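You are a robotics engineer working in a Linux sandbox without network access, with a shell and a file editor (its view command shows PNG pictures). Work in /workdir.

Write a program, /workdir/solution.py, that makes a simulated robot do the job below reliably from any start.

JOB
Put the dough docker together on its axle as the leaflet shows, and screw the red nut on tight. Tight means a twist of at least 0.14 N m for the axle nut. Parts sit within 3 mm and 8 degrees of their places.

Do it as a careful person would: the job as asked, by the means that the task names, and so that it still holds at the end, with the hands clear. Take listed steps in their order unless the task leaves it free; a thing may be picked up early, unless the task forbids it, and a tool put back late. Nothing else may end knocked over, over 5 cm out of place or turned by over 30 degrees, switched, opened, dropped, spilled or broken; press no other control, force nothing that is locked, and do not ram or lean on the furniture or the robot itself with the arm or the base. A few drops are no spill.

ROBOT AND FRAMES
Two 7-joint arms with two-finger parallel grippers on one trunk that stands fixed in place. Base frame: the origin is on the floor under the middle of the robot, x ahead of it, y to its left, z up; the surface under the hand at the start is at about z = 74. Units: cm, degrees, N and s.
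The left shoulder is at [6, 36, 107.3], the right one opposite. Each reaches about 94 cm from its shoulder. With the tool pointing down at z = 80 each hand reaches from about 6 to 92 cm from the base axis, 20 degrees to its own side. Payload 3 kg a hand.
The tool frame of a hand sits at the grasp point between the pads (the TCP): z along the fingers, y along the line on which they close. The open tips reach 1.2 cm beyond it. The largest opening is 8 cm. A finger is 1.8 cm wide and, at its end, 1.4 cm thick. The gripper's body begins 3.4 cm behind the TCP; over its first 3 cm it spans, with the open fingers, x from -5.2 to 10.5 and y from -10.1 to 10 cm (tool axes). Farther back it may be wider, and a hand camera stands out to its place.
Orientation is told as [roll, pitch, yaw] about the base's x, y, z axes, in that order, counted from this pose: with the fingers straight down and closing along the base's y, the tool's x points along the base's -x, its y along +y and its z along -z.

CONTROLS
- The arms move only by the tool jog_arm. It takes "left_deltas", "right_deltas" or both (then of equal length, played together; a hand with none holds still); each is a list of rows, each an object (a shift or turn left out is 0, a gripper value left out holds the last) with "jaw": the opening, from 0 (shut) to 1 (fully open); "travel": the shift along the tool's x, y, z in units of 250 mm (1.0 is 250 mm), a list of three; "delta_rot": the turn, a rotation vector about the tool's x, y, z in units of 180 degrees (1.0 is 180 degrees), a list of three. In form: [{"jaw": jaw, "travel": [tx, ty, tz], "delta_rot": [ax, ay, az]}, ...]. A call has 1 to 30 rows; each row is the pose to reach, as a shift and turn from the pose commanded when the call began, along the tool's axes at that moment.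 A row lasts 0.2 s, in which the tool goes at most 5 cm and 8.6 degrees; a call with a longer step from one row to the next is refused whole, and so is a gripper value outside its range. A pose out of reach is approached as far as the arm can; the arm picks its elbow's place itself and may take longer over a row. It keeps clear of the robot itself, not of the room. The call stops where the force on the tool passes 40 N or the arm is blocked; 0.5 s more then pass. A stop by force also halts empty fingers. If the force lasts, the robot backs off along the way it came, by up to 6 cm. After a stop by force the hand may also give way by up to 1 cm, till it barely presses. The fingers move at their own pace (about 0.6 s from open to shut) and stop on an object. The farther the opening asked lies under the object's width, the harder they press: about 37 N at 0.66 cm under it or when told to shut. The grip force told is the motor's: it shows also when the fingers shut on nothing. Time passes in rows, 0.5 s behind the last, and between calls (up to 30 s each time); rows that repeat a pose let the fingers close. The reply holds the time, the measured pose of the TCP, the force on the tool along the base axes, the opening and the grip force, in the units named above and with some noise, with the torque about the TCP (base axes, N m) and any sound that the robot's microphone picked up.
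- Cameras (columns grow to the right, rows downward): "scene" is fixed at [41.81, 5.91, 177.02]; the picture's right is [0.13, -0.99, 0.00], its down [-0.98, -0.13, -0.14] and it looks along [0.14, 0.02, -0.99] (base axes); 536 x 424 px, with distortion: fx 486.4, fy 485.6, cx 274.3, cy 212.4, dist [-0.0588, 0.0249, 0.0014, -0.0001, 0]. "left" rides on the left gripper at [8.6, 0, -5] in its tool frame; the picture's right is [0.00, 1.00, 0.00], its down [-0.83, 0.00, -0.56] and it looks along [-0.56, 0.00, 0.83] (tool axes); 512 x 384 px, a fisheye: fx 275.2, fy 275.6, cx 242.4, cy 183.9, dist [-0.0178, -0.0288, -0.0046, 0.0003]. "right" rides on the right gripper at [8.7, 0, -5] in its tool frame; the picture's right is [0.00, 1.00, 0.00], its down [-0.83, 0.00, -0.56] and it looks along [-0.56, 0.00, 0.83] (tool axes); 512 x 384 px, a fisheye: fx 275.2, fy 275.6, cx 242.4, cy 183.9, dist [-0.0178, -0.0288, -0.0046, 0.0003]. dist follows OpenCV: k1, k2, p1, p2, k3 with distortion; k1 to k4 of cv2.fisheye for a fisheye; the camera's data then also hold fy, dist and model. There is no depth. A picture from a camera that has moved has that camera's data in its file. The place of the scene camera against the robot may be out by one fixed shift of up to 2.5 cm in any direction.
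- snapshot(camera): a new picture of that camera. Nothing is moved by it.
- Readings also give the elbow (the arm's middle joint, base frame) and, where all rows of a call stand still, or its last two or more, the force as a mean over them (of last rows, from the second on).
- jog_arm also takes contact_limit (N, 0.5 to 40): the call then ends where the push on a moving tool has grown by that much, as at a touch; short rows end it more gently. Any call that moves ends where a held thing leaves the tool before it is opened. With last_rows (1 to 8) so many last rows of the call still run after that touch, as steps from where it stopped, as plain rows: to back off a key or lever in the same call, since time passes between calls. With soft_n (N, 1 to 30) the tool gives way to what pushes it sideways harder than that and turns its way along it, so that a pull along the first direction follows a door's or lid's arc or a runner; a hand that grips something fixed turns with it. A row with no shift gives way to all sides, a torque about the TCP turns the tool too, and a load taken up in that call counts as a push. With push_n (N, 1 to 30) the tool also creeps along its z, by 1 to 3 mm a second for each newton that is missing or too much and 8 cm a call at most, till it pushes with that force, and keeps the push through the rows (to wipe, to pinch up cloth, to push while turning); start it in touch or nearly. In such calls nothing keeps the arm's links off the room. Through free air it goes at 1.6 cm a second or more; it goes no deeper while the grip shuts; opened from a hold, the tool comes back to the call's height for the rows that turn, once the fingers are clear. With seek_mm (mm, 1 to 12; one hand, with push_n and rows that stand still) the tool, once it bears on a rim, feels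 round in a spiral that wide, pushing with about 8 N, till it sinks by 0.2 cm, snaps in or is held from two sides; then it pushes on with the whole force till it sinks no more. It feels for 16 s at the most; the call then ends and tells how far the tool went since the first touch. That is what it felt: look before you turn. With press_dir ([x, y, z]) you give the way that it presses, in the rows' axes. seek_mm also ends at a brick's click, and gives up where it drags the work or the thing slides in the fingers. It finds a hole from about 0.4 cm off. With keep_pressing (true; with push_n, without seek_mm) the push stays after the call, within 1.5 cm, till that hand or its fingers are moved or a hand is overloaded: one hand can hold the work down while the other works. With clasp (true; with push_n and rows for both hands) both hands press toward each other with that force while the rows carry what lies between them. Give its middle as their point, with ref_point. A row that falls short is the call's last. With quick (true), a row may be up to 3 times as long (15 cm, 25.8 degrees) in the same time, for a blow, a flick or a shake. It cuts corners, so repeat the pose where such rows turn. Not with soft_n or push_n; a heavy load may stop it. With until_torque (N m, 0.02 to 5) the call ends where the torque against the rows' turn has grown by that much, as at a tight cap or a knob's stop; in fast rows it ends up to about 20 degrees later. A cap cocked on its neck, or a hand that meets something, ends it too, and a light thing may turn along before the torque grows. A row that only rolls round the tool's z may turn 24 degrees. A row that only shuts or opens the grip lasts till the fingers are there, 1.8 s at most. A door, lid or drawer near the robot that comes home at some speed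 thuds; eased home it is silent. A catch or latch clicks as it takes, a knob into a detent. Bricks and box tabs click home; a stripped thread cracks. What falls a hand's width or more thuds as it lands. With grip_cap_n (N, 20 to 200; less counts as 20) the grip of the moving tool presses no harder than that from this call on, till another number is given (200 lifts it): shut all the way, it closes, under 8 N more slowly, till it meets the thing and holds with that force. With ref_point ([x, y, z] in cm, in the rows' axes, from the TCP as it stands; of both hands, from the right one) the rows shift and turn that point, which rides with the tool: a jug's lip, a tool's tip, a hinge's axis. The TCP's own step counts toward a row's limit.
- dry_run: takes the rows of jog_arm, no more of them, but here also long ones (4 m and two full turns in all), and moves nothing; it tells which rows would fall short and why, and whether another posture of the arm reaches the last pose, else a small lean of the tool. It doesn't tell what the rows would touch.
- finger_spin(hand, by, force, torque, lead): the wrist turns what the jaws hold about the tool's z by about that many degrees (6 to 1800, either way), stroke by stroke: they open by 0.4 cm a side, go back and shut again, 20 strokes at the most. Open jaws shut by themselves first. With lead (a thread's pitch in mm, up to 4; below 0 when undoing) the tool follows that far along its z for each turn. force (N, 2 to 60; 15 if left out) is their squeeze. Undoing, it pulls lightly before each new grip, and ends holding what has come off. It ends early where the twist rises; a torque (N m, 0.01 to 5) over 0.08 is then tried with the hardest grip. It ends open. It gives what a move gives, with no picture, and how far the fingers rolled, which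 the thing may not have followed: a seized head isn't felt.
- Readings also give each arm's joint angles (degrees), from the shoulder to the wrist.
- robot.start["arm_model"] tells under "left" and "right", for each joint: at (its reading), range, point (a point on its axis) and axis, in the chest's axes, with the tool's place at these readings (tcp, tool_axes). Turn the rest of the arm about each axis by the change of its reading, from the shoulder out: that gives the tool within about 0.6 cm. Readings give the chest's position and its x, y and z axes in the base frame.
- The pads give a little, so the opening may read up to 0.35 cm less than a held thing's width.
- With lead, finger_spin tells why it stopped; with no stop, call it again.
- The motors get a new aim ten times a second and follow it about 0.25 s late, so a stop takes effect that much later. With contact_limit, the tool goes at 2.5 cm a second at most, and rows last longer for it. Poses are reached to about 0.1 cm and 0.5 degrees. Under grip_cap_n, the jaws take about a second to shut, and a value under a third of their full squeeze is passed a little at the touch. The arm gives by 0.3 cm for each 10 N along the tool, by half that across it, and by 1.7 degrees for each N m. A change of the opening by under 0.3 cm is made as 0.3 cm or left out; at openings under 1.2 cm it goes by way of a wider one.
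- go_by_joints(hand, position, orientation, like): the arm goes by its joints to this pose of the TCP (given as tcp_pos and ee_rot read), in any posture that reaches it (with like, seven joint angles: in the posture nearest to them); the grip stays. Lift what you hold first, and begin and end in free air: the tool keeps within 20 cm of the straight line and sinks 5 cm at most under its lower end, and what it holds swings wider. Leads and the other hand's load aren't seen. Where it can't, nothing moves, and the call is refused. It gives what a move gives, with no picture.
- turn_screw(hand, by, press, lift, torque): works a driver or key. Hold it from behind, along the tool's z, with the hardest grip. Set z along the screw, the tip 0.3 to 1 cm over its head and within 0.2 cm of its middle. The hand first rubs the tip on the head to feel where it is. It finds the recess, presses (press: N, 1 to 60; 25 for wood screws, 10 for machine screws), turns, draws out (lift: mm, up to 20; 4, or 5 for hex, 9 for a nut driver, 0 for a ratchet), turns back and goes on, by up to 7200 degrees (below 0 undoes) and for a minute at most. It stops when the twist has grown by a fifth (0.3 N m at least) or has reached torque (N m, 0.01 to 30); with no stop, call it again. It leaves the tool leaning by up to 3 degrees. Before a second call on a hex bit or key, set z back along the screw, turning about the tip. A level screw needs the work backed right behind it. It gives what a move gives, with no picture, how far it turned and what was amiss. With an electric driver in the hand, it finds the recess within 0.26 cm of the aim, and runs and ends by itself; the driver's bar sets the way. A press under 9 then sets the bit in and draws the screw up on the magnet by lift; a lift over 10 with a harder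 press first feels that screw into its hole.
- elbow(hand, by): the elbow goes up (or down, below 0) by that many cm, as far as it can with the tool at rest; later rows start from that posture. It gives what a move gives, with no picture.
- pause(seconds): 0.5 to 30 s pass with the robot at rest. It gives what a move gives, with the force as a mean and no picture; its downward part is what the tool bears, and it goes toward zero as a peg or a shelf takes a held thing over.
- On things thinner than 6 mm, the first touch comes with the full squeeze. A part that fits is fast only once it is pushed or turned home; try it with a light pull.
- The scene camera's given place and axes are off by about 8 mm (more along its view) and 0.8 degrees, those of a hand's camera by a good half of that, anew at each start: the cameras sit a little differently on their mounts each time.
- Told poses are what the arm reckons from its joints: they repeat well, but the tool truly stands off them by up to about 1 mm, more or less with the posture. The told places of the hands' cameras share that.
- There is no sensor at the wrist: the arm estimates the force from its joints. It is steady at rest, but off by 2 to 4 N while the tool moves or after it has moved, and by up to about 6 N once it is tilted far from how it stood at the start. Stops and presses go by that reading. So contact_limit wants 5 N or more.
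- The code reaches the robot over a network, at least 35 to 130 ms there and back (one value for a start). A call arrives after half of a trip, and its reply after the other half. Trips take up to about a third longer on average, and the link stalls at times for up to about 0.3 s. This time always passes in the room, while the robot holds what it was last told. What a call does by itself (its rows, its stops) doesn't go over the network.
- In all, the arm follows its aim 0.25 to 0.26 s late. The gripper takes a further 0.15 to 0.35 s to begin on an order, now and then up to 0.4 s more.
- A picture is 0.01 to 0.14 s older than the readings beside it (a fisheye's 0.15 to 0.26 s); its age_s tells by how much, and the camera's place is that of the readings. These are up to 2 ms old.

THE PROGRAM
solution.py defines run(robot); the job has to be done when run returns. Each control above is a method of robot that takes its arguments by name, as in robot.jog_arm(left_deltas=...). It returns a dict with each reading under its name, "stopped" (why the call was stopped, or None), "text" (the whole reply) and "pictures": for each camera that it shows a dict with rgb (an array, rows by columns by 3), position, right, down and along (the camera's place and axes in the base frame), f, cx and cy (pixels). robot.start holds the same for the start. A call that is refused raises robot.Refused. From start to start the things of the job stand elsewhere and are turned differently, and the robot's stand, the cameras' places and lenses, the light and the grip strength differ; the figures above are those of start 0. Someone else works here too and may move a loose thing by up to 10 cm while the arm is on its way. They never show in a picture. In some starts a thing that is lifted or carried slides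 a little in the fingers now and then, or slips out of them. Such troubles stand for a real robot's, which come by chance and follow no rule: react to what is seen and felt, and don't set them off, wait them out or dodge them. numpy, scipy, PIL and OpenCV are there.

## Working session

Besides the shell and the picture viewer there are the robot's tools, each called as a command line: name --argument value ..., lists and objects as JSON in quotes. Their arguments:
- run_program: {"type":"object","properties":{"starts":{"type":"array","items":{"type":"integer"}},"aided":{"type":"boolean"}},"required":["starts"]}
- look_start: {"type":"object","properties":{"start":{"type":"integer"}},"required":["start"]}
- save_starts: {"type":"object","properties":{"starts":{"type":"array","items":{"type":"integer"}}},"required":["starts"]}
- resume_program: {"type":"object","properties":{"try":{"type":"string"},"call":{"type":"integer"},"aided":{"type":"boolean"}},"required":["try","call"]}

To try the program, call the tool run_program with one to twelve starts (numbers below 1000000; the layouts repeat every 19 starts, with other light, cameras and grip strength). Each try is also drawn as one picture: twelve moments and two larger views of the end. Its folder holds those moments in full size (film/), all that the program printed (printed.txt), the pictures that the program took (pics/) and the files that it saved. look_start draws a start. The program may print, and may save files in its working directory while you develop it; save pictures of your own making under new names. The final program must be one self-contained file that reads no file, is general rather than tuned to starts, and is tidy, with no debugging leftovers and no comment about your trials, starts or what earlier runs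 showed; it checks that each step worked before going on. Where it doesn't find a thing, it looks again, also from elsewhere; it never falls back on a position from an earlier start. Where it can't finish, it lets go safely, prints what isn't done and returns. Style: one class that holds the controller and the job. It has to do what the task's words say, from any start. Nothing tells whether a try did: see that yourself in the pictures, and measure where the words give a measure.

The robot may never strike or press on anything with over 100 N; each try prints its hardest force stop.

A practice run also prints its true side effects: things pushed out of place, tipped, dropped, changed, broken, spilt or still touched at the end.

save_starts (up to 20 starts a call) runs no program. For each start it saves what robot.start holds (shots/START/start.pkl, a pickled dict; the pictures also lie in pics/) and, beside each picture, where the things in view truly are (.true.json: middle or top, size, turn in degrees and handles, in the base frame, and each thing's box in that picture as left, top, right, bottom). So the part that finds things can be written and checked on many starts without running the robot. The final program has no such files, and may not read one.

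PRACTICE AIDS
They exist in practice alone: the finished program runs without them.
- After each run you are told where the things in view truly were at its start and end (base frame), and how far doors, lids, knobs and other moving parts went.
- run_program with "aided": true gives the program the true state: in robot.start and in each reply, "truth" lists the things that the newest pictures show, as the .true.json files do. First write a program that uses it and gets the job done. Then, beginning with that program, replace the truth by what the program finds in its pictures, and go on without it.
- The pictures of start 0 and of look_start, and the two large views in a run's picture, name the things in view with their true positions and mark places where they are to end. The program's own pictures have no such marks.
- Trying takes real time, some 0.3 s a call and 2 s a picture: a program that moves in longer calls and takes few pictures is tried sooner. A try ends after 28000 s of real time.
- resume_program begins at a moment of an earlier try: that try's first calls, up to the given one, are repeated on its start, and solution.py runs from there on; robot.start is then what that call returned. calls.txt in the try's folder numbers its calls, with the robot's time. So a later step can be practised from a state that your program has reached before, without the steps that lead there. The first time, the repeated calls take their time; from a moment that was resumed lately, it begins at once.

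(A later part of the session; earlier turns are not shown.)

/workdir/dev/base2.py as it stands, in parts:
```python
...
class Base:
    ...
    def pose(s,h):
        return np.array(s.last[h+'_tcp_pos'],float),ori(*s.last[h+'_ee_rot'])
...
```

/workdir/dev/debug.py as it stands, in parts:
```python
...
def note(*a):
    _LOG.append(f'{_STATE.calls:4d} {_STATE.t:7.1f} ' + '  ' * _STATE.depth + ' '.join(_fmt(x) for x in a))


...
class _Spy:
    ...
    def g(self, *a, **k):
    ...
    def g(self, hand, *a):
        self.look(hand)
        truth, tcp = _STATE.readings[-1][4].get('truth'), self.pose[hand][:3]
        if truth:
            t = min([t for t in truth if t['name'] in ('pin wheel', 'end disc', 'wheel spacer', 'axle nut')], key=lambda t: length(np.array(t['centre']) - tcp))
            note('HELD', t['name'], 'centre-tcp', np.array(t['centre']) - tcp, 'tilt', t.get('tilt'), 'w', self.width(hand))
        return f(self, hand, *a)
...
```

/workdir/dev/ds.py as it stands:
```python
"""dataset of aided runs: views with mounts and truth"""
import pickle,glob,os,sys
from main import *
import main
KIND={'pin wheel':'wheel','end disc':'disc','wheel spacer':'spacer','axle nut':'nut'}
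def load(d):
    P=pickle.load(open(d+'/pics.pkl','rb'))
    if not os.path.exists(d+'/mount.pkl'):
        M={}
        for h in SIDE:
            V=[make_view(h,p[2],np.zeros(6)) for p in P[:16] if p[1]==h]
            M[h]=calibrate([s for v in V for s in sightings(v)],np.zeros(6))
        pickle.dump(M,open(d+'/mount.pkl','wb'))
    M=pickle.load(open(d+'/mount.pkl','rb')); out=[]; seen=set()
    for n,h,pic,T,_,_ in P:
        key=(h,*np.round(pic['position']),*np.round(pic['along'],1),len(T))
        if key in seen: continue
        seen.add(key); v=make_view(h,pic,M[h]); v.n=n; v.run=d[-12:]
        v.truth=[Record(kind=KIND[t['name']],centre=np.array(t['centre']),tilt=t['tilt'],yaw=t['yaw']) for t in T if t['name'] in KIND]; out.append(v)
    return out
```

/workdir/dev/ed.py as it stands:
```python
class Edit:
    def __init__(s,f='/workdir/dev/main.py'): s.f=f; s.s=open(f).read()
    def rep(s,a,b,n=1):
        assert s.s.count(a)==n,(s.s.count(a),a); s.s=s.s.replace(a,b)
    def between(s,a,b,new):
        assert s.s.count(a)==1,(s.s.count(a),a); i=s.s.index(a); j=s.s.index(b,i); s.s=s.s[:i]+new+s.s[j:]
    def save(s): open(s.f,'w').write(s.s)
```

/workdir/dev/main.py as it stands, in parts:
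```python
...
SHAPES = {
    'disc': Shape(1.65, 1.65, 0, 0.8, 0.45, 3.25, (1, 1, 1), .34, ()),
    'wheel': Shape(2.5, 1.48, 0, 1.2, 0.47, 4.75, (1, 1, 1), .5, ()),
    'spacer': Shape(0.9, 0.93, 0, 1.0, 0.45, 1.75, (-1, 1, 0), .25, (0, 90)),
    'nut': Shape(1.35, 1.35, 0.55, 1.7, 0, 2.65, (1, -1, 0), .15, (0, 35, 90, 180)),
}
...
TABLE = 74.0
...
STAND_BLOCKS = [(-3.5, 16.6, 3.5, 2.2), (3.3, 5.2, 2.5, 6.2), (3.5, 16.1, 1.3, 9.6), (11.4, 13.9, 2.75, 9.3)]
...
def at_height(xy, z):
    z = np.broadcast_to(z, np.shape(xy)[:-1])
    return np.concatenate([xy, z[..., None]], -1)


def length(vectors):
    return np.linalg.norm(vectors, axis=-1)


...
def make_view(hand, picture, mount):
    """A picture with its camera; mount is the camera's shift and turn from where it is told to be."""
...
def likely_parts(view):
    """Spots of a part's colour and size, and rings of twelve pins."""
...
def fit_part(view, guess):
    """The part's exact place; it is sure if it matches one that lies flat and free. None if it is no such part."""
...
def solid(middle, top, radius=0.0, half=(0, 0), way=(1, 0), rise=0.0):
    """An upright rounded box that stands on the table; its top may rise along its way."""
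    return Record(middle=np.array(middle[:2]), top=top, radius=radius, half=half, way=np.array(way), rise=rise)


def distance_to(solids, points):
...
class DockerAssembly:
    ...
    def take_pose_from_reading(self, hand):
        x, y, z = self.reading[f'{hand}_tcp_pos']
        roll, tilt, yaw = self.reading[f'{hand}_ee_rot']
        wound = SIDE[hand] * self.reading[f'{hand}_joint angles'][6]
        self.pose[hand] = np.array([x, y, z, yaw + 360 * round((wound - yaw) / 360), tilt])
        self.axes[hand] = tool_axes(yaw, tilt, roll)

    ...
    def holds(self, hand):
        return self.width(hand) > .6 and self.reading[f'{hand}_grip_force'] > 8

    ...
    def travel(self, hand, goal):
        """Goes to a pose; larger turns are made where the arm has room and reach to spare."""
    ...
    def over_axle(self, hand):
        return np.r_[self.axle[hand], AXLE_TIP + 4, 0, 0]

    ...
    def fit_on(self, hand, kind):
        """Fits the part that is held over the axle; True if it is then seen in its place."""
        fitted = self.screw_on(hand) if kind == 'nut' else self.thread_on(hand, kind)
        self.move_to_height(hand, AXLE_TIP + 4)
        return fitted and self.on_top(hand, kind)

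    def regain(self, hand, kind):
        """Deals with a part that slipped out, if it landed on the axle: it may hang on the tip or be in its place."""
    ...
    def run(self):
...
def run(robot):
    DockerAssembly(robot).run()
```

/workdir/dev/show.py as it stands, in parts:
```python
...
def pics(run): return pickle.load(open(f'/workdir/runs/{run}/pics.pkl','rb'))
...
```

```bash
cd /workdir && export OMP_NUM_THREADS=1 OPENBLAS_NUM_THREADS=1; cat > dev/t26.py <<'EOF'
"""detection of parts near the stand in the pictures of real runs"""
import sys,re,glob,pickle
sys.path.insert(0,'/workdir/dev')
import main as M
from main import *
from multiprocessing import Pool
NAMES={'end disc':'disc','pin wheel':'wheel','wheel spacer':'spacer','axle nut':'nut'}
def job(run):
    cv2.setNumThreads(1)
    log=open(run+'/log.txt').read()
    l=[x for x in log.split('\n') if ' axle {' in x]
    if not l: return []
    l=l[0]; n0=int(l.split()[0])
    ax=eval(l.split(' axle ')[1].split(' mount ')[0],{'array':np.array}); mount=eval(l.split(' mount ')[1],{'array':np.array})
    A=list(ax.values())[0]; way=np.array([0,-1.])
    blocks=[solid(A + way * (s + e) / 2, TABLE + h, half=((e - s) / 2, hw), way=way) for s, e, hw, h in STAND_BLOCKS]
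    out=[]
    for n,hand,pic,truth,tcp,rot in pickle.load(open(run+'/pics.pkl','rb')):
        if not truth or tcp[2]>86: continue
        ts=[t for t in truth if t['name'] in NAMES and t['centre'][2]<75.2 and length(np.array(t['centre'])[:2]-tcp[:2])<4]
        if not ts: continue
        v=make_view(hand,pic,mount[hand])
        for t in ts:
            k=NAMES[t['name']]; f=at_height(np.array(t['centre'])[:2],74.)
            gap=distance_to(blocks[:1],f)-SHAPES[k].radius
            if gap>4: continue
            p=fit_part(v,Record(kind=k,foot=f+[.1,-.1,0],spin=np.radians(t.get('turn',0))%(np.pi/6)*0+([g.spin for g in likely_parts(v) if g.kind=='wheel' and length(g.foot-f)<1] or [0])[0]))
            lk=[g for g in likely_parts(v) if g.kind==k and length(g.foot-f)<1]
            out.append((run[5:],n,k,round(float(gap),1),len(lk),p and (p.sure,round(p.misfit,2),round(p.oversize,3),round(float(length(p.foot-f)),2))))
    return out
if __name__=='__main__':
    runs=sum([sorted(glob.glob(f'runs/{a}*')) for a in sys.argv[1:]],[])
    for o in sum(Pool(2).map(job,runs),[]): print(*o)
EOF
python dev/t26.py 024 025 027 2>&1 | sed 's/np.True_/T/;s/np.False_/F/;s/np.float64//g' > tmp/o1.txt; wc -l tmp/o1.txt; grep -v "(T" tmp/o1.txt | head -50
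```

```text
26 tmp/o1.txt
multiprocessing.pool.RemoteTraceback: 
"""
Traceback (most recent call last):
  File "/workdir/dev/t26.py", line 19, in job
    if not truth or tcp[2]>86: continue
                    ~~~^^^
TypeError: 'NoneType' object is not subscriptable
"""

The above exception was the direct cause of the following exception:

Traceback (most recent call last):
  File "/workdir/dev/t26.py", line 33, in <module>
    for o in sum(Pool(2).map(job,runs),[]): print(*o)
                 ~~~~~~~~~~~^^^^^^^^^^
TypeError: 'NoneType' object is not subscriptable
```

```bash
cd /workdir && export OMP_NUM_THREADS=1 OPENBLAS_NUM_THREADS=1; python - <<'EOF'
s=open('dev/t26.py').read()
s=s.replace("        if not truth or tcp[2]>86: continue\n","        tcp=np.array(pic['position'])-np.column_stack([pic['right'],pic['down'],pic['along']])@[0,-4.3,-9]\n        if not truth or tcp[2]>86: continue\n")
open('dev/t26.py','w').write(s)
EOF
python dev/t26.py 024 025 027 2>&1 | sed 's/np.True_/T/;s/np.False_/F/;s/np.float64//g' > tmp/o1.txt; wc -l tmp/o1.txt; cat tmp/o1.txt | head -70
```

```text
80 tmp/o1.txt
024_start100 552 spacer 2.0 1 (T, (0.2), (0.009), 0.03)
024_start100 569 spacer 2.0 1 (T, (0.19), (0.011), 0.11)
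024_start100 573 spacer 2.0 1 (T, (0.18), (0.013), 0.13)
024_start100 590 spacer 2.0 1 (T, (0.19), (0.007), 0.02)
024_start102 295 wheel 3.1 1 (T, (0.27), (-0.005), 0.17)
024_start107 266 spacer 3.7 1 (T, (0.16), (-0.0), 0.04)
024_start107 439 wheel 1.8 1 (T, (0.3), (-0.001), 0.08)
024_start107 471 disc 2.6 1 (T, (0.2), (0.014), 0.07)
024_start107 509 nut 1.5 1 (T, (0.09), (-0.0), 0.07)
024_start108 143 disc 2.7 1 (T, (0.3), (0.018), 0.04)
024_start108 442 spacer 1.8 1 (T, (0.17), (0.006), 0.04)
024_start108 533 disc 1.1 1 (T, (0.23), (0.014), 0.22)
024_start108 556 disc 1.1 1 (T, (0.25), (0.013), 0.1)
024_start111 485 wheel 2.4 1 (T, (0.31), (-0.001), 0.13)
024_start111 522 spacer 0.2 1 (T, (0.17), (0.008), 0.03)
024_start111 597 wheel 1.1 1 (T, (0.35), (0.021), 0.17)
024_start112 387 spacer -0.1 1 None
024_start95 211 spacer 3.7 1 (T, (0.14), (0.012), 0.18)
024_start95 376 wheel 3.9 1 (T, (0.32), (0.007), 0.09)
025_start100 181 spacer 2.0 1 (T, (0.24), (0.003), 0.06)
025_start100 199 spacer 2.0 1 (T, (0.17), (0.017), 0.07)
025_start100 218 spacer 2.0 1 (T, (0.24), (0.006), 0.04)
025_start100 235 spacer 2.0 1 (T, (0.17), (0.018), 0.1)
025_start100 253 spacer 2.0 1 (T, (0.15), (0.004), 0.04)
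025_start100 596 spacer 2.0 1 (T, (0.2), (0.001), 0.02)
025_start100 614 spacer 2.0 1 (T, (0.17), (0.018), 0.1)
025_start100 632 spacer 2.0 1 (T, (0.18), (0.002), 0.02)
025_start100 649 spacer 2.0 1 (T, (0.19), (0.023), 0.12)
025_start100 653 spacer 2.0 1 (T, (0.2), (0.007), 0.07)
025_start100 670 spacer 2.0 1 (T, (0.19), (0.006), 0.05)
025_start100 685 spacer 2.0 1 (T, (0.18), (0.011), 0.11)
025_start100 689 spacer 2.0 1 (T, (0.18), (0.011), 0.09)
025_start100 708 spacer 2.0 1 (T, (0.19), (0.003), 0.05)
025_start100 725 spacer 2.0 1 (T, (0.25), (0.015), 0.13)
025_start100 729 spacer 2.0 1 (T, (0.19), (0.014), 0.12)
025_start100 733 spacer 2.0 1 (T, (0.2), (0.011), 0.08)
025_start100 749 spacer 2.0 1 (T, (0.18), (-0.0), 0.03)
025_start100 766 spacer 2.0 1 (T, (0.18), (0.004), 0.1)
025_start197 334 wheel 3.0 1 (T, (0.28), (-0.008), 0.02)
025_start201 174 nut 2.7 1 (T, (0.09), (-0.013), 0.08)
025_start201 180 nut 2.7 1 (T, (0.09), (-0.009), 0.06)
025_start201 375 spacer 3.7 1 (T, (0.13), (0.007), 0.03)
025_start201 636 wheel 1.7 1 (T, (0.42), (-0.0), 0.19)
025_start202 145 nut 1.4 1 (T, (0.09), (0.002), 0.03)
025_start202 178 disc 2.5 1 (T, (0.2), (0.015), 0.09)
025_start202 397 spacer 3.6 1 (T, (0.12), (0.01), 0.14)
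025_start202 554 wheel 1.8 1 (T, (0.32), (0.007), 0.15)
025_start203 138 disc 2.8 1 (T, (0.29), (0.005), 0.1)
025_start203 172 disc 1.0 1 (T, (0.24), (0.012), 0.11)
025_start203 432 spacer 1.8 1 (F, (0.25), (0.01), 0.14)
025_start203 450 spacer 1.8 1 (T, (0.15), (-0.006), 0.05)
025_start203 613 disc 1.0 1 (T, (0.22), (0.005), 0.14)
025_start205 152 wheel 0.7 1 (T, (0.27), (0.001), 0.21)
025_start205 461 spacer 3.7 1 (T, (0.13), (0.019), 0.03)
025_start207 133 spacer 0.0 1 None
025_start208 140 spacer 3.7 1 (T, (0.13), (0.012), 0.07)
025_start208 171 spacer 2.8 1 (T, (0.13), (0.012), 0.06)
025_start208 546 disc 3.7 1 (T, (0.19), (-0.011), 0.09)
025_start96 141 spacer 1.2 1 (T, (0.18), (0.024), 0.01)
025_start96 466 wheel 2.8 1 (T, (0.29), (0.002), 0.14)
027_start100 170 spacer 2.0 1 (T, (0.24), (-0.005), 0.08)
027_start108 138 disc 2.7 1 (T, (0.29), (0.01), 0.06)
027_start108 176 disc 1.0 1 (T, (0.28), (0.012), 0.12)
027_start108 455 spacer 1.8 1 (T, (0.14), (0.009), 0.04)
027_start112 139 spacer -0.1 1 None
027_start197 333 wheel 3.0 1 (T, (0.29), (-0.008), 0.07)
027_start203 140 disc 2.7 1 (T, (0.29), (0.004), 0.11)
027_start203 176 disc 1.0 1 (T, (0.26), (0.018), 0.15)
027_start203 455 spacer 1.8 1 (F, (0.26), (-0.002), 0.14)
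027_start203 473 spacer 1.8 1 (T, (0.19), (0.004), 0.06)
```

```bash
cd /workdir && export OMP_NUM_THREADS=1 OPENBLAS_NUM_THREADS=1; python - <<'EOF'
import sys; sys.path.insert(0,'dev')
from ed import Edit
e=Edit()
e.rep("""    if guess.kind != 'nut':
        used[used] = ~view.brown[tuple(pixels[used, ::-1].astype(int).T)]
    if used.sum() < max(.8 * near.sum(), 30):
        return None
""","""    in_view = used.sum() > .8 * near.sum()
    if guess.kind != 'nut':
        used[used] = ~view.brown[tuple(pixels[used, ::-1].astype(int).T)]
    if not in_view or used.sum() < max(.45 * near.sum(), 30):
        return None
""")
e.save()
EOF
python dev/t26.py 024 025 027 2>&1 | sed 's/np.True_/T/;s/np.False_/F/;s/np.float64//g' > tmp/o2.txt; diff tmp/o1.txt tmp/o2.txt; cd dev; python t25.py
```

```text
17c17
< 024_start112 387 spacer -0.1 1 None
---
> 024_start112 387 spacer -0.1 1 (T, (0.18), (0.017), 0.08)
55c55
< 025_start207 133 spacer 0.0 1 None
---
> 025_start207 133 spacer 0.0 1 (T, (0.21), (0.009), 0.05)
65c65
< 027_start112 139 spacer -0.1 1 None
---
> 027_start112 139 spacer -0.1 1 (T, (0.2), (0.009), 0.05)
71,78c71,78
< 027_start207 137 spacer 0.0 1 None
< 027_start207 545 spacer 0.0 1 None
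< 027_start207 634 spacer 0.0 1 None
< 027_start207 721 spacer 0.0 1 None
< 027_start207 974 spacer 0.0 1 None
< 027_start207 1064 spacer 0.0 1 None
< 027_start207 1234 spacer 0.0 1 None
< 027_start207 1559 spacer 0.0 1 None
---
> 027_start207 137 spacer 0.0 1 (T, (0.22), (-0.007), 0.08)
> 027_start207 545 spacer 0.0 1 (T, (0.23), (0.0), 0.06)
> 027_start207 634 spacer 0.0 1 (T, (0.22), (-0.004), 0.06)
> 027_start207 721 spacer 0.0 1 (T, (0.21), (0.01), 0.04)
> 027_start207 974 spacer 0.0 1 (T, (0.17), (0.005), 0.11)
> 027_start207 1064 spacer 0.0 1 (T, (0.23), (0.01), 0.06)
> 027_start207 1234 spacer 0.0 1 (T, (0.22), (0.002), 0.12)
> 027_start207 1559 spacer 0.0 1 (T, (0.24), (0.035), 0.04)
disc close 31 sure 31 misfit [0.14 0.2  0.29] size [-0.01  0.01  0.03] contrast of sure [0. 0. 0. 0.] 
disc far 275 sure 260 misfit [0.09 0.19 0.66] size [-0.2   0.01  0.15] contrast of sure [0. 0. 0. 0.] 
disc empty 184 sure 0 misfit [0.16 0.52 0.7 ] size [-0.4  -0.22  0.29] contrast of sure  
disc kit 123 sure 1 misfit [0.12 0.37 0.68] size [-0.39 -0.13  0.18] contrast of sure [0. 0. 0. 0.] [[0.2941191717097228, 0.01352466210143294]]
wheel close 74 sure 73 misfit [0.22 0.28 0.68] size [-0.02  0.    0.06] contrast of sure [0. 0. 0. 0.] 
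wheel far 567 sure 532 misfit [0.16 0.28 0.7 ] size [-0.09  0.    0.17] contrast of sure [0. 0. 0. 0.] 
wheel empty 212 sure 4 misfit [0.19 0.48 0.7 ] size [-0.4  -0.11  0.27] contrast of sure [0. 0. 0. 0.] 
spacer close 59 sure 59 misfit [0.1  0.13 0.23] size [-0.01  0.01  0.02] contrast of sure [0. 0. 0. 0.] 
spacer far 489 sure 481 misfit [0.06 0.12 0.44] size [-0.25 -0.    0.07] contrast of sure [0. 0. 0. 0.] 
spacer empty 4 sure 0 misfit [0.46 0.63 0.66] size [-0.35  0.03  0.12] contrast of sure  
nut close 11 sure 11 misfit [0.08 0.1  0.12] size [-0.01 -0.    0.01] contrast of sure [0. 0. 0. 0.] 
nut far 179 sure 178 misfit [0.04 0.07 0.35] size [-0.36 -0.01  0.02] contrast of sure [0. 0. 0. 0.] 
nut empty 54 sure 0 misfit [0.28 0.6  0.69] size [-0.36  0.01  0.28] contrast of sure  
```

```bash
cd /workdir && cat dev/x3.py; cat dev/sum.py; cp dev/main.py dev/main_v4.py
```

```text
# ======== drop experiment ========
import random
class Dropper(DockerAssembly):
    rows_left = None
    def jog(self, hand, rows, **o):
        if self.rows_left is not None:
            for row in rows:
                self.rows_left -= 1
                if self.rows_left <= 0: row['jaw'] = 1
            self.rows_left -= 3
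        return super().jog(hand, rows, **o)
    def truth(self):
        self.robot.pause(seconds=2)
        return [t for t in self.robot.snapshot(camera='scene')['truth'] if t['name'] in ('pin wheel', 'end disc', 'wheel spacer', 'axle nut')]
    def run(self):
        random.seed(str(self.robot.start['left_tcp_pos']))
        self.survey()
        for kind in ORDER[:random.choice([1, 2, 4])]:
            self.add_part(kind); self.stack.top = self.seat_height() + SHAPES[kind].height; self.done += 1
        for kind in ['spacer', 'wheel', 'nut', 'spacer', 'wheel', 'disc', 'spacer', 'wheel', 'spacer', 'wheel', 'spacer']:
            grasp = self.approach(kind)
            if not grasp or not self.pick(grasp): continue
            hand = grasp.hand; self.rows_left = random.randint(1, 28)
            self.travel(hand, np.r_[self.stack.middle, 93.4, 0, 0]); self.rows_left = None
            self.set_fingers(hand, 8); self.robot.pause(seconds=2)
            self.look_for_parts(hand); note('DROP', kind)
        self.parts = []
        note('DATA'); self.search('none', 0)
        for h in SIDE: self.park(h)
        odd = {}
        for *_, r in _STATE.readings[-120:]:
            for t in r.get('truth') or []:
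                if t['name'] in ('pin wheel', 'end disc', 'wheel spacer', 'axle nut') and length(np.array(t['centre'][:2]) - self.stack.middle) > .5: odd[t['name'], *np.round(t['centre'])] = t
        for t in odd.values():
            if min(t['tilt'], 180 - t['tilt'] + 99 * (t['name'] == 'axle nut')) > 4 or t['centre'][2] > 75.1:
                print(t['name'], t['centre'], t['tilt'], 'axle', self.stack.middle.round(1))
                xy = np.array(t['centre'][:2]); hand = 'left' if xy[1] > 0 else 'right'; self.make_way_for(hand)
                poses = np.array([np.r_[xy - 5 * heading(SIDE[hand] * yaw), 93.4, SIDE[hand] * yaw, 0] for yaw in (30, -60, -150)])
                note('ROUND', t['name'], t['centre']); self.look_from(hand, poses[np.isfinite(self.pose_costs(hand, poses, 8))])
        print('parts seen', len(odd), 'on axle', self.done)
DockerAssembly = Dropper
"""compact summary of a batch: python dev/sum.py NNN [-v start]"""
import sys,glob,re,pickle,numpy as np
ORDER=['end disc']+['pin wheel','wheel spacer']*4+['pin wheel','end disc','axle nut']
for d in sorted(glob.glob(f'/workdir/runs/{sys.argv[1]}_start*'),key=lambda d:int(d.split('start')[1])):
    try: L=open(d+'/log.txt').read().split('\n')
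    except Exception: print(d,'no log'); continue
    R=pickle.load(open(d+'/readings.pkl','rb')); ev=[]; part=-1; tops=[]; spins=[]
    for l in L:
        w=l.split()
        if len(w)<3: continue
        n=w[0]
        if '> add_part' in l: part+=1
        tag=f'{part}@{n}'
        if '> search' in l: ev.append(f'{tag} search')
        elif '< examine' in l: ev.append(f'{tag} exam '+re.search(r'lean=([\d.]+)',l)[1])
        elif '< regain' in l: ev.append(f'{tag} regain {w[-1]}')
        elif '> set_down' in l: ev.append('sd')
        elif '< pick False' in l: ev.append(f'{tag} miss')
        elif 'left the tool' in l: ev.append(f'{tag} SLIP z={l.split("pos [")[1].split("]")[0].split()[2]}')
        elif '= feel_for_axle' in l: ev.append(f'{tag} seek {w[-1]}')
        elif '_on False' in l: ev.append(f'{tag} NOFIT')
        elif '= top_score' in l: tops.append(float(w[-1]))
        elif '= spin' in l: spins.append(w[-2].strip('[').split('.')[0]+'!'*('True' in l))
        elif ' ! ' in l and "{'heard': 'thud'}" not in l and 'changed by as much' not in l and 'it sank' not in l and 'first touch' not in l and 'twist at' not in l: ev.append(tag+' '+re.sub(r'\s+',' ',l.split(' ! ')[1]).replace('jog_arm ','')[:150])
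        elif '= lower' in l and float(l.split('->')[0].split()[5])<80 and float(w[-1])>.15: ev.append(f'{tag} touch {w[-1]}')
        elif 'Traceback' in l: ev.append('TRACEBACK')
    ax=re.search(r"axle \{'\w+': array\(\[ *([-\d.]+) *, *([-\d.]+)",'\n'.join(L))
    el=max(r['left_elbow'][1] for *_,r in R if 'left_elbow' in r)
    F=max(max(np.linalg.norm(r[f'{h}_force']) for h in('left','right')) for *_,r in R if 'left_force' in r)
    out=[e for i,e in enumerate(ev) if i<22]
    print(d.split('start')[1],f'calls {len(R)} t {max(r.get("time",0) for *_,r in R):.0f} cpu {L[-2].split()[-1]} wall-elbow {float(ax[2])+50-el if ax else 0:.1f} F {F:.0f} top {min(tops,default=0):.2f} spin {" ".join(spins)} |','; '.join(out),f'(+{len(ev)-22})' if len(ev)>22 else '',open(d+'/printed.txt').read().strip()[:200])
```

```bash
cd /workdir && cat > dev/x5.py <<'EOF'


# ======== drop experiment ========
import random
_PARTS = ('pin wheel', 'end disc', 'wheel spacer', 'axle nut')
class Dropper(DockerAssembly):
    rows_left = None
    dropped = ()
    def jog(self, hand, rows, **o):
        if self.rows_left is not None:
            for i, row in enumerate(rows):
                self.rows_left -= 1
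                if self.rows_left <= 0:
                    self.rows_left = None
                    rows = rows[:i + 4]
                    for r in rows[i:]: r['jaw'] = 1
                    super().jog(hand, rows, **o)
                    super().jog(hand, [{'jaw': 0}])
                    self.take_pose_from_reading(hand)
                    self.robot.pause(seconds=2)
                    T = self.robot.snapshot(camera='scene').get('truth') or []
                    note('!', 'DROP at', self.pose[hand][:3], [(t['name'][-6:], t['centre'], t['tilt']) for t in T if t['name'] in _PARTS and length(np.array(t['centre'][:2]) - self.stack.middle) > .3 and (min(t['tilt'], 180 - t['tilt'] + 99 * (t['name'] == 'axle nut')) > 4 or t['centre'][2] > 75.1)])
                    return False
        return super().jog(hand, rows, **o)
    def put_on(self, hand, kind):
        if self.dropped.count(self.done) < 1 + (kind == 'nut') and random.random() < {'nut': .9, 'spacer': .5, 'wheel': .35, 'disc': .35}[kind]:
            self.rows_left = random.randint(1, 22)
            self.dropped += (self.done,)
        ok = self.travel(hand, self.over_axle(hand))
        if self.rows_left is not None:
            self.rows_left = 1
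            self.jog(hand, [{} for _ in range(4)])
        if ok and self.holds(hand) and self.fit_on(hand, kind):
            return True
        return not self.holds(hand) and self.regain(hand, kind)
    def run(self):
        random.seed(str(self.robot.start['left_tcp_pos']) + str(self.robot.start['pictures']['left']['rgb'].sum()))
        super().run()
DockerAssembly = Dropper
EOF
cat dev/main.py dev/debug.py dev/x5.py > solution.py; python -c "import solution"
```

```text
(no output)
```

run_program --starts '[207,95,98,99,101,104,109,111]' --aided true

```text
start 207: the program ran to its end; ended at 1502 s after 1011 calls; force stops 0; side effects: none; picture: runs/028_start207/film.png
truly, at the start (base frame, cm): end disc middle [65.3, 17.8, 74.4], turned -137.0 degrees; pin wheel middle [62.6, 26.0, 74.6], turned 105.0 degrees; wheel spacer middle [54.7, 1.9, 74.5], turned 11.0 degrees; pin wheel middle [35.1, 10.9, 74.6], turned -175.0 degrees; wheel spacer middle [67.7, -2.8, 74.5], turned -4.0 degrees; pin wheel middle [53.9, 23.9, 74.6], turned 171.0 degrees; wheel spacer middle [44.0, 4.0, 74.5], turned -158.0 degrees; pin wheel middle [60.9, 36.4, 74.6], turned -38.0 degrees; wheel spacer middle [68.5, -17.1, 74.5], turned 34.0 degrees; pin wheel middle [75.0, 31.5, 74.6], turned 154.0 degrees; end disc middle [74.4, -12.6, 74.4], turned -73.0 degrees; axle nut middle [76.0, 3.4, 74.9], turned 40.0 degrees; docker frame middle [63.3, -1.4, 82.8], turned -90.0 degrees; dough docker leaflet middle [92.7, -1.6, 87.3], turned -91.0 degrees; crank nut middle [70.3, -31.0, 74.9], turned -90.0 degrees
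truly, at the end (base frame, cm): end disc middle [63.3, 5.9, 87.7], turned -80.0 degrees; pin wheel middle [63.3, 6.0, 82.3], turned 79.0 degrees; wheel spacer middle [63.3, 6.0, 85.6], turned 15.0 degrees; pin wheel middle [63.3, 6.0, 80.2], turned 106.0 degrees; pin wheel middle [63.3, 6.0, 84.5], turned 16.0 degrees; pin wheel middle [63.3, 6.0, 86.7], turned 15.0 degrees; pin wheel middle [63.2, 5.9, 78.0], turned 166.0 degrees; end disc middle [63.3, 5.9, 77.0], turned -92.0 degrees; axle nut middle [63.3, 6.0, 89.1], turned -69.0 degrees; stone casing middle [63.8, -38.5, 76.6], turned -90.0 degrees; stone spring middle [55.3, -31.5, 74.8], turned -90.0 degrees; bed stone middle [55.3, -38.5, 74.8], turned -90.0 degrees; crank washer middle [62.3, -31.5, 74.2], turned -90.0 degrees; cork pad middle [55.3, -46.5, 74.4], turned -90.0 degrees; runner stone middle [63.3, -47.2, 75.0], turned -90.0 degrees; crank nut middle [70.3, -31.0, 74.9], turned -90.0 degrees

start 95: the program ran to its end; ended at 1397 s after 916 calls; force stops 0; side effects: none; picture: runs/028_start95/film.png
truly, at the start (base frame, cm): end disc middle [69.5, 10.7, 74.4], turned -173.0 degrees; pin wheel middle [51.6, -20.1, 74.6], turned -120.0 degrees; wheel spacer middle [56.2, 12.1, 74.5], turned 8.0 degrees; pin wheel middle [49.7, 29.7, 74.6], turned -41.0 degrees; wheel spacer middle [57.5, 8.5, 74.5], turned 13.0 degrees; pin wheel middle [49.8, 11.4, 74.6], turned 67.0 degrees; wheel spacer middle [54.3, -7.0, 74.5], turned -157.0 degrees; pin wheel middle [61.1, 17.9, 74.6], turned 85.0 degrees; wheel spacer middle [74.3, -6.7, 74.5], turned -58.0 degrees; pin wheel middle [73.1, 2.0, 74.6], turned 48.0 degrees; end disc middle [72.9, 30.1, 74.4], turned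 -106.0 degrees; axle nut middle [53.2, -11.2, 74.9], turned -172.0 degrees; docker frame middle [63.3, -6.3, 82.8], turned -90.0 degrees; stone spring middle [55.3, -36.5, 74.8], turned -90.0 degrees; crank washer middle [62.3, -36.5, 74.2], turned -90.0 degrees; stone casing middle [63.8, -43.5, 76.6], turned -90.0 degrees
truly, at the end (base frame, cm): end disc middle [63.2, 1.1, 87.7], turned -100.0 degrees; pin wheel middle [63.3, 1.1, 82.3], turned -133.0 degrees; pin wheel middle [63.2, 1.1, 86.7], turned -12.0 degrees; pin wheel middle [63.2, 1.1, 84.5], turned 78.0 degrees; pin wheel middle [63.3, 1.1, 78.0], turned 105.0 degrees; pin wheel middle [63.3, 1.1, 80.2], turned 78.0 degrees; end disc middle [63.3, 1.1, 77.0], turned -87.0 degrees; axle nut middle [63.3, 1.1, 89.1], turned 147.0 degrees; stone spring middle [55.3, -36.5, 74.8], turned -90.0 degrees; stone casing middle [63.8, -43.5, 76.6], turned -90.0 degrees; bed stone middle [55.3, -43.5, 74.8], turned -90.0 degrees; crank washer middle [62.3, -36.5, 74.2], turned -90.0 degrees; crank nut middle [70.3, -36.0, 74.9], turned -90.0 degrees; cork pad middle [55.3, -51.5, 74.4], turned -90.0 degrees; runner stone middle [63.3, -52.2, 75.0], turned -90.0 degrees; docker frame middle [63.3, -6.3, 82.8], turned -90.0 degrees

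start 98: the program ran to its end; ended at 2412 s after 1565 calls; force stops 0; side effects: none; picture: runs/028_start98/film.png
truly, at the start (base frame, cm): end disc middle [43.2, -20.8, 74.4], turned -57.0 degrees; pin wheel middle [49.9, -4.2, 74.6], turned -146.0 degrees; wheel spacer middle [54.0, -24.1, 74.5], turned -134.0 degrees; pin wheel middle [76.7, 0.8, 74.6], turned 164.0 degrees; wheel spacer middle [68.9, -17.8, 74.5], turned 135.0 degrees; pin wheel middle [64.6, 23.7, 74.6], turned 52.0 degrees; wheel spacer middle [55.1, 12.6, 74.5], turned -52.0 degrees; pin wheel middle [54.5, 21.1, 74.6], turned 13.0 degrees; wheel spacer middle [71.5, -23.0, 74.5], turned 13.0 degrees; pin wheel middle [71.7, 14.5, 74.6], turned -155.0 degrees; end disc middle [79.4, 19.1, 74.4], turned -156.0 degrees; axle nut middle [53.5, 5.6, 74.9], turned 173.0 degrees; docker frame middle [63.3, -6.3, 82.8], turned -90.0 degrees; stone spring middle [55.3, -36.5, 74.8], turned -90.0 degrees; crank washer middle [62.3, -36.5, 74.2], turned -90.0 degrees; bed stone middle [55.3, -43.5, 74.8], turned -90.0 degrees
truly, at the end (base frame, cm): end disc middle [63.3, 1.1, 77.0], turned -87.0 degrees; pin wheel middle [63.3, 1.1, 78.0], turned 165.0 degrees; wheel spacer middle [63.3, 1.1, 79.1], turned -156.0 degrees; pin wheel middle [69.1, 15.1, 74.6], turned 165.0 degrees; wheel spacer middle [68.9, -17.8, 74.5], turned 135.0 degrees; pin wheel middle [57.2, 0.9, 74.6], turned 125.0 degrees; wheel spacer middle [53.0, 2.2, 75.3], turned -88.0 degrees; pin wheel middle [57.4, 1.7, 76.1], turned 40.0 degrees; wheel spacer middle [63.3, 1.1, 80.1], turned -101.0 degrees; pin wheel middle [61.9, 7.0, 74.6], turned -164.0 degrees; end disc middle [52.7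, 1.8, 74.4], turned -159.0 degrees; axle nut middle [53.6, 5.9, 74.9], turned 175.0 degrees; stone spring middle [55.3, -36.5, 74.8], turned -90.0 degrees; stone casing middle [63.8, -43.5, 76.6], turned -90.0 degrees; bed stone middle [55.3, -43.5, 74.8], turned -90.0 degrees; crank washer middle [62.3, -36.5, 74.2], turned -90.0 degrees
Stopped: the wheel could not be put on the axle. Not done: wheel, spacer, wheel, spacer, wheel, disc, nut.

start 99: the program ran to its end; ended at 1165 s after 762 calls; force stops 0; side effects: none; picture: runs/028_start99/film.png
truly, at the start (base frame, cm): end disc middle [53.6, 2.0, 74.4], turned -28.0 degrees; pin wheel middle [51.7, -5.4, 74.6], turned 164.0 degrees; wheel spacer middle [73.8, -12.3, 74.5], turned -132.0 degrees; pin wheel middle [73.9, 3.0, 74.6], turned 45.0 degrees; wheel spacer middle [55.0, -29.8, 74.5], turned -91.0 degrees; pin wheel middle [60.7, 11.2, 74.6], turned -47.0 degrees; wheel spacer middle [41.6, -14.9, 74.5], turned 164.0 degrees; pin wheel middle [47.0, 7.6, 74.6], turned -9.0 degrees; wheel spacer middle [80.1, 5.7, 74.5], turned 171.0 degrees; pin wheel middle [80.5, 25.2, 74.6], turned -159.0 degrees; end disc middle [58.2, 22.1, 74.4], turned 134.0 degrees; axle nut middle [48.0, -29.0, 74.9], turned -49.0 degrees; docker frame middle [63.3, -6.3, 82.8], turned -90.0 degrees; stone spring middle [55.3, -36.5, 74.8], turned -90.0 degrees; crank washer middle [62.3, -36.5, 74.2], turned -90.0 degrees; crank nut middle [70.3, -36.0, 74.9], turned -90.0 degrees
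truly, at the end (base frame, cm): end disc middle [63.3, 1.0, 87.7], turned -136.0 degrees; pin wheel middle [63.2, 1.0, 86.7], turned 135.0 degrees; wheel spacer middle [63.2, 1.0, 81.2], turned 89.0 degrees; pin wheel middle [63.2, 1.0, 84.5], turned 86.0 degrees; wheel spacer middle [63.2, 1.0, 85.6], turned -110.0 degrees; pin wheel middle [63.3, 1.0, 78.0], turned -20.0 degrees; pin wheel middle [63.2, 1.0, 82.3], turned -74.0 degrees; pin wheel middle [63.3, 1.0, 80.2], turned -135.0 degrees; end disc middle [63.3, 1.0, 77.0], turned 153.0 degrees; axle nut middle [63.3, 1.0, 89.1], turned -49.0 degrees; stone spring middle [55.3, -36.5, 74.8], turned -90.0 degrees; stone casing middle [63.8, -43.5, 76.6], turned -90.0 degrees; bed stone middle [55.3, -43.5, 74.8], turned -90.0 degrees; crank washer middle [62.3, -36.5, 74.2], turned -90.0 degrees; crank nut middle [70.3, -36.0, 74.9], turned -90.0 degrees; cork pad middle [55.3, -51.5, 74.4], turned -90.0 degrees

start 101: the program ran to its end; ended at 2557 s after 1893 calls; force stops 0; side effects: none; picture: runs/028_start101/film.png
truly, at the start (base frame, cm): end disc middle [53.5, 0.3, 74.4], turned 87.0 degrees; pin wheel middle [66.6, 14.8, 74.6], turned -22.0 degrees; wheel spacer middle [42.1, -2.7, 74.5], turned 123.0 degrees; pin wheel middle [57.6, 9.5, 74.6], turned -105.0 degrees; wheel spacer middle [47.9, -0.4, 74.5], turned -89.0 degrees; pin wheel middle [46.8, 18.9, 74.6], turned -109.0 degrees; wheel spacer middle [54.3, -14.3, 74.5], turned 96.0 degrees; pin wheel middle [75.4, -6.3, 74.6], turned -113.0 degrees; wheel spacer middle [69.8, 5.7, 74.5], turned 147.0 degrees; pin wheel middle [71.4, 28.4, 74.6], turned -2.0 degrees; end disc middle [74.3, 10.8, 74.4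], turned 111.0 degrees; axle nut middle [70.4, -15.9, 74.9], turned 17.0 degrees; docker frame middle [63.3, -6.3, 82.8], turned -90.0 degrees; stone spring middle [55.3, -36.5, 74.8], turned -90.0 degrees; crank washer middle [62.3, -36.5, 74.2], turned -90.0 degrees; crank nut middle [70.3, -36.0, 74.9], turned -90.0 degrees
truly, at the end (base frame, cm): end disc middle [53.5, 0.3, 74.4], turned 87.0 degrees; pin wheel middle [63.3, 1.0, 82.3], turned 28.0 degrees; wheel spacer middle [63.3, 1.0, 84.6], turned 81.0 degrees; pin wheel middle [63.3, 1.0, 80.2], turned -74.0 degrees; pin wheel middle [63.3, 1.0, 83.5], turned -74.0 degrees; wheel spacer middle [63.3, 1.0, 86.8], turned 85.0 degrees; pin wheel middle [63.3, 1.0, 85.7], turned 75.0 degrees; wheel spacer middle [63.3, 1.0, 81.2], turned 135.0 degrees; pin wheel middle [63.3, 1.0, 78.0], turned 11.0 degrees; end disc middle [63.3, 1.0, 77.0], turned -57.0 degrees; axle nut middle [70.4, -15.9, 74.9], turned 17.0 degrees; stone spring middle [55.3, -36.5, 74.8], turned -90.0 degrees; stone casing middle [63.8, -43.5, 76.6], turned -90.0 degrees; bed stone middle [55.3, -43.5, 74.8], turned -90.0 degrees; crank washer middle [62.3, -36.5, 74.2], turned -90.0 degrees; crank nut middle [70.3, -36.0, 74.9], turned -90.0 degrees
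Stopped: the wheel could not be put on the axle. Not done: wheel, disc, nut.

start 104: the program ran to its end; ended at 1423 s after 915 calls; force stops 0; side effects: none; picture: runs/028_start104/film.png
truly, at the start (base frame, cm): end disc middle [70.3, -7.1, 74.4], turned 51.0 degrees; pin wheel middle [62.7, 38.0, 74.6], turned -120.0 degrees; wheel spacer middle [54.1, 8.1, 74.5], turned -166.0 degrees; pin wheel middle [44.9, 11.0, 74.6], turned -62.0 degrees; wheel spacer middle [61.1, -9.4, 74.5], turned -112.0 degrees; pin wheel middle [73.3, 30.1, 74.6], turned 144.0 degrees; wheel spacer middle [72.0, 1.8, 74.5], turned 73.0 degrees; pin wheel middle [61.9, 20.2, 74.6], turned 16.0 degrees; wheel spacer middle [69.6, 21.0, 74.5], turned 124.0 degrees; pin wheel middle [68.9, -16.8, 74.6], turned 81.0 degrees; end disc middle [44.8, 22.3, 74.4], turned -125.0 degrees; axle nut middle [70.7, 14.7, 74.9], turned -24.0 degrees; stone casing middle [63.8, -33.5, 76.6], turned -90.0 degrees; stone spring middle [55.3, -26.5, 74.8], turned -90.0 degrees; crank washer middle [62.3, -26.5, 74.2], turned -90.0 degrees; bed stone middle [55.3, -33.5, 74.8], turned -90.0 degrees
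truly, at the end (base frame, cm): end disc middle [63.3, 11.0, 87.7], turned -156.0 degrees; pin wheel middle [63.3, 11.0, 80.2], turned -100.0 degrees; pin wheel middle [63.3, 11.0, 82.3], turned -14.0 degrees; wheel spacer middle [63.3, 11.0, 85.6], turned 159.0 degrees; pin wheel middle [63.3, 11.0, 78.0], turned 169.0 degrees; pin wheel middle [63.3, 11.0, 84.5], turned 142.0 degrees; pin wheel middle [63.3, 11.0, 86.7], turned -105.0 degrees; end disc middle [63.3, 11.0, 77.0], turned -94.0 degrees; axle nut middle [63.3, 11.0, 89.1], turned -42.0 degrees; stone casing middle [63.8, -33.5, 76.6], turned -90.0 degrees; bed stone middle [55.3, -33.5, 74.8], turned -90.0 degrees; stone spring middle [55.3, -26.5, 74.8], turned -90.0 degrees; cork pad middle [55.3, -41.5, 74.4], turned -90.0 degrees; runner stone middle [63.3, -42.2, 75.0], turned -90.0 degrees; crank washer middle [62.3, -26.5, 74.2], turned -90.0 degrees; crank nut middle [70.3, -26.0, 74.9], turned -90.0 degrees

start 109: the program ran to its end; ended at 1544 s after 1039 calls; force stops 0; side effects: none; picture: runs/028_start109/film.png
truly, at the start (base frame, cm): end disc middle [53.4, -11.1, 74.4], turned 125.0 degrees; pin wheel middle [59.7, 4.5, 74.6], turned -133.0 degrees; wheel spacer middle [69.5, -13.9, 74.5], turned 69.0 degrees; pin wheel middle [50.0, 20.0, 74.6], turned -21.0 degrees; wheel spacer middle [64.9, -23.7, 74.5], turned 11.0 degrees; pin wheel middle [80.4, -17.0, 74.6], turned -28.0 degrees; wheel spacer middle [77.7, -8.3, 74.5], turned 134.0 degrees; pin wheel middle [49.1, 7.5, 74.6], turned -130.0 degrees; wheel spacer middle [67.3, -18.7, 74.5], turned 110.0 degrees; pin wheel middle [83.9, -6.8, 74.6], turned 164.0 degrees; end disc middle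 [83.2, 30.5, 74.4], turned 140.0 degrees; axle nut middle [76.2, 10.5, 74.9], turned 3.0 degrees; stone spring middle [60.3, -31.5, 74.8], turned -90.0 degrees; docker frame middle [68.3, -1.3, 82.8], turned -90.0 degrees; stone casing middle [68.8, -38.5, 76.6], turned -90.0 degrees; crank washer middle [67.3, -31.5, 74.2], turned -90.0 degrees
truly, at the end (base frame, cm): end disc middle [68.3, 6.0, 87.7], turned 129.0 degrees; pin wheel middle [68.3, 6.0, 84.5], turned -103.0 degrees; wheel spacer middle [68.3, 6.0, 85.6], turned 98.0 degrees; pin wheel middle [68.3, 6.0, 82.3], turned -76.0 degrees; pin wheel middle [68.3, 6.0, 78.0], turned -29.0 degrees; pin wheel middle [68.3, 6.0, 80.2], turned 168.0 degrees; pin wheel middle [68.3, 6.0, 86.7], turned 47.0 degrees; end disc middle [68.3, 6.0, 77.0], turned 150.0 degrees; axle nut middle [68.3, 6.0, 89.1], turned 14.0 degrees; stone spring middle [60.3, -31.5, 74.8], turned -90.0 degrees; bed stone middle [60.3, -38.5, 74.8], turned -90.0 degrees; stone casing middle [68.8, -38.5, 76.6], turned -90.0 degrees; cork pad middle [60.3, -46.5, 74.4], turned -90.0 degrees; crank washer middle [67.3, -31.5, 74.2], turned -90.0 degrees; runner stone middle [68.3, -47.2, 75.0], turned -90.0 degrees; crank nut middle [75.3, -31.0, 74.9], turned -90.0 degrees

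start 111: the program ran to its end; ended at 1448 s after 949 calls; force stops 0; side effects: none; picture: runs/028_start111/film.png
truly, at the start (base frame, cm): end disc middle [71.1, 15.9, 74.4], turned -110.0 degrees; pin wheel middle [45.9, 7.9, 74.6], turned 166.0 degrees; wheel spacer middle [73.4, -4.9, 74.5], turned -16.0 degrees; pin wheel middle [61.7, 9.4, 74.6], turned -40.0 degrees; wheel spacer middle [59.6, -29.2, 74.5], turned -19.0 degrees; pin wheel middle [57.9, 28.8, 74.6], turned -175.0 degrees; wheel spacer middle [42.6, -9.5, 74.5], turned -120.0 degrees; pin wheel middle [70.5, -16.2, 74.6], turned 58.0 degrees; wheel spacer middle [62.6, -21.3, 74.5], turned -98.0 degrees; pin wheel middle [74.5, 25.9, 74.6], turned 133.0 degrees; end disc middle [70.2, 35.0, 74.4], turned 161.0 degrees; axle nut middle [53.6, -3.6, 74.9], turned 139.0 degrees; docker frame middle [63.3, -6.4, 82.8], turned -90.0 degrees; crank nut middle [70.3, -36.0, 74.9], turned -90.0 degrees; dough docker leaflet middle [90.4, -3.3, 87.3], turned -88.0 degrees; crank washer middle [62.3, -36.5, 74.2], turned -90.0 degrees
truly, at the end (base frame, cm): end disc middle [63.3, 1.0, 77.0], turned -79.0 degrees; pin wheel middle [63.3, 1.0, 78.0], turned 106.0 degrees; wheel spacer middle [63.3, 1.0, 85.6], turned -86.0 degrees; pin wheel middle [63.3, 1.0, 84.5], turned 76.0 degrees; pin wheel middle [63.3, 0.9, 80.2], turned -163.0 degrees; pin wheel middle [63.3, 1.0, 86.7], turned -165.0 degrees; pin wheel middle [63.3, 1.0, 82.3], turned 166.0 degrees; end disc middle [63.3, 1.0, 87.7], turned 143.0 degrees; axle nut middle [63.3, 1.0, 89.1], turned 124.0 degrees; stone spring middle [55.3, -36.5, 74.8], turned -90.0 degrees; stone casing middle [63.8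, -43.5, 76.6], turned -90.0 degrees; bed stone middle [55.3, -43.5, 74.8], turned -90.0 degrees; crank washer middle [62.3, -36.5, 74.2], turned -90.0 degrees; crank nut middle [70.3, -36.0, 74.9], turned -90.0 degrees; cork pad middle [55.3, -51.5, 74.4], turned -90.0 degrees; docker frame middle [63.3, -6.4, 82.8], turned -90.0 degrees
```

```bash
cd /workdir && export OMP_NUM_THREADS=1 OPENBLAS_NUM_THREADS=1; python dev/sum.py 028 2>&1 | sed 's/pin wheel/W/g' | cut -c1-1500
```

```text
95 calls 916 t 1397 cpu 127.18 wall-elbow 13.5 F 11 top 0.00 spin 720 720 678! 2! | sd; 1@213 DROP at [56.54 6.08 83.5 ] []; 1@234 regain False; 1@237 search; 4@356 right pos [64.32 -5.08 93.92] w 8.00 {'heard': 'thud, thud'}; 4@359 DROP at [64.31 -5.08 93.93] []; 4@381 regain False; 4@421 exam 0.0; sd; 6@523 DROP at [ 66.81 -10.8 89.45] []; 6@546 regain False; 6@549 search; 6@593 exam 0.0; sd; 6@644 exam 0.0; 8@713 DROP at [57.76 8.65 94.93] []; 8@731 regain False; 8@765 exam 0.0; 11@877 DROP at [63.04 1.12 93.34] []; 11@887 seek -0.14; 11@907 regain True  
98 calls 1565 t 2412 cpu 182.82 wall-elbow 13.5 F 12 top 0.00 spin  | 0@197 regain False; sd; 0@243 DROP at [52.94 2.99 83.43] []; 0@264 regain False; 1@335 seek -0.06; 1@336 NOFIT; sd; 1@367 DROP at [52.8 3.08 94.92] [[ wheel [52.70 2.60 75.60] 7]]; 1@386 regain False; 1@414 seek 0.06; 1@415 NOFIT; sd; 1@449 seek -0.04; 1@450 NOFIT; sd; 1@484 seek 0.02; 1@485 NOFIT; sd; 1@520 seek 0.03; 1@521 NOFIT; sd; 1@555 seek 0.04 (+59) Stopped: the wheel could not be put on the axle. Not done: wheel, spacer, wheel, spacer, wheel, disc, nut.
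99 calls 762 t 1165 cpu 82.19 wall-elbow 14.2 F 15 top 0.01 spin 720 720 678! 2! | sd; 0@189 DROP at [58.63 1.57 92.48] []; 0@210 regain False; 7@458 DROP at [63.37 0.98 93.39] []; 7@467 regain True; 8@494 DROP at [ 59.19 -14.47 88.02] []; 8@519 regain False; 8@522 search; 8@558 exam 0.0; 10@642 DROP at [58.52 1.29 92.38] []; 10@663 regain False; 11@723 DROP at [63.18 1.04 93.39] []; 11@733 seek -0.07; 11@753 regain True  
101 calls 1893 t 2557 cpu 202.56 wall-elbow 13.7 F 4 top 0.00 spin  | sd; 0@187 DROP at [63.24 1.02 94.8 ] []; 0@203 regain False; 0@206 search; 1@275 DROP at [63.41 1.13 93.43] []; 1@284 regain True; 4@384 DROP at [52.7 -0.84 83.46] []; 4@405 regain False; 4@408 search; 4@449 exam 0.0; 5@499 DROP at [63.34 1.05 93.36] []; 5@517 regain False; 5@520 search; 6@661 DROP at [63.22 0.98 93.45] []; 6@670 regain True; 7@670 search; 8@797 miss; 8@822 exam 0.0; 8@842 DROP at [63.34 1.09 93.34] []; 8@851 regain True; 9@851 search; 9@928 search (+12) Stopped: the wheel could not be put on the axle. Not done: wheel, disc, nut.
104 calls 915 t 1423 cpu 113.87 wall-elbow 23.5 F 9 top 0.00 spin 720 720 720 2! | sd; 2@238 DROP at [63.34 10.98 93.43] []; 2@247 regain True; 4@304 DROP at [60.32 1.47 89.43] []; 4@329 regain False; 4@364 exam 0.0; sd; 6@464 DROP at [54.48 8.71 86.38] []; 6@489 regain False; 6@529 exam 0.0; sd; sd; 9@702 seek 0.56; 10@724 SLIP z=83.48; 10@724 miss; 10@727 search; 11@806 DROP at [57.08 5.15 87.99] []; 11@816 regain False; 11@859 exam 0.0; 11@876 DROP at [63.3 11. 93.4] []; 11@886 seek 0.02; 11@908 regain True  
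109 calls 1039 t 1544 cpu 114.26 wall-elbow 18.9 F 17 top 0.00 spin 720 720 720 2! | 0@155 DROP at [60.84 -2.49 87.95] []; 0@177 regain False; 0@180 search; 1@253 DROP at [68.19 6.04 93.26] []; 1@262 regain True; 2@289 DROP at [68.17 6.04 93.35] []; 2@298 regain True; 5@385 DROP at [59.18 12.97 83.49] []; 5@406 regain False; 5@409 search; 5@432 SLIP z=92.36; 5@453 regain False; 5@456 search; 6@518 DROP at [66.26 -8.93 94.93] [[spacer [48.50 19.40 74.90] 90]]; 6@543 regain False; 6@582 exam 90.0; sd; 6@630 exam 0.0; sd; 8@738 DROP at [68.14 6.07 94.94] []; 8@757 regain False; 8@797 exam 0.0 (+9) 
111 calls 949 t 1448 cpu 92.34 wall-elbow 13.4 F 18 top 0.00 spin 720 720 678! 2! | 2@231 DROP at [42.77 -9.58 89.51] []; 2@254 regain False; 2@286 exam 0.0; 4@366 DROP at [63.94 -4.4 93.87] []; 4@390 regain False; 4@393 search; 4@441 exam 0.0; 7@560 DROP at [59.35 2.83 93.96] []; 7@580 regain False; 7@583 search; sd; sd; 10@771 DROP at [66.42 16.45 83.52] []; 10@794 regain False; 11@856 DROP at [53.6 -3.61 94.92] []; 11@863 regain False; 11@892 exam 0.0; 11@910 DROP at [63.32 0.99 93.47] []; 11@920 seek -0.34; 11@940 regain True  
207 calls 1011 t 1502 cpu 115.24 wall-elbow 16.3 F 7 top 0.00 spin 720 720 720 2! | sd; 1@212 DROP at [63.31 5.98 94.74] []; 1@228 regain False; 1@231 search; 5@386 DROP at [61.12 18.02 89.48] [[ wheel [61.90 17.20 75.00] 19]]; 5@408 regain False; 5@411 search; 8@547 DROP at [63.37 6. 93.41] []; 8@556 regain True; 9@584 DROP at [62.93 11.22 93.95] []; 9@604 regain False; sd; 11@707 DROP at [65.36 6.82 95.45] [[le nut [78.00 12.20 75.40] 90]]; 11@714 regain False; 11@717 search; 11@815 exam 90.0; sd; 11@861 exam 35.0; sd; 11@909 exam 35.0; sd; 11@954 exam 0.0 (+3) 
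```

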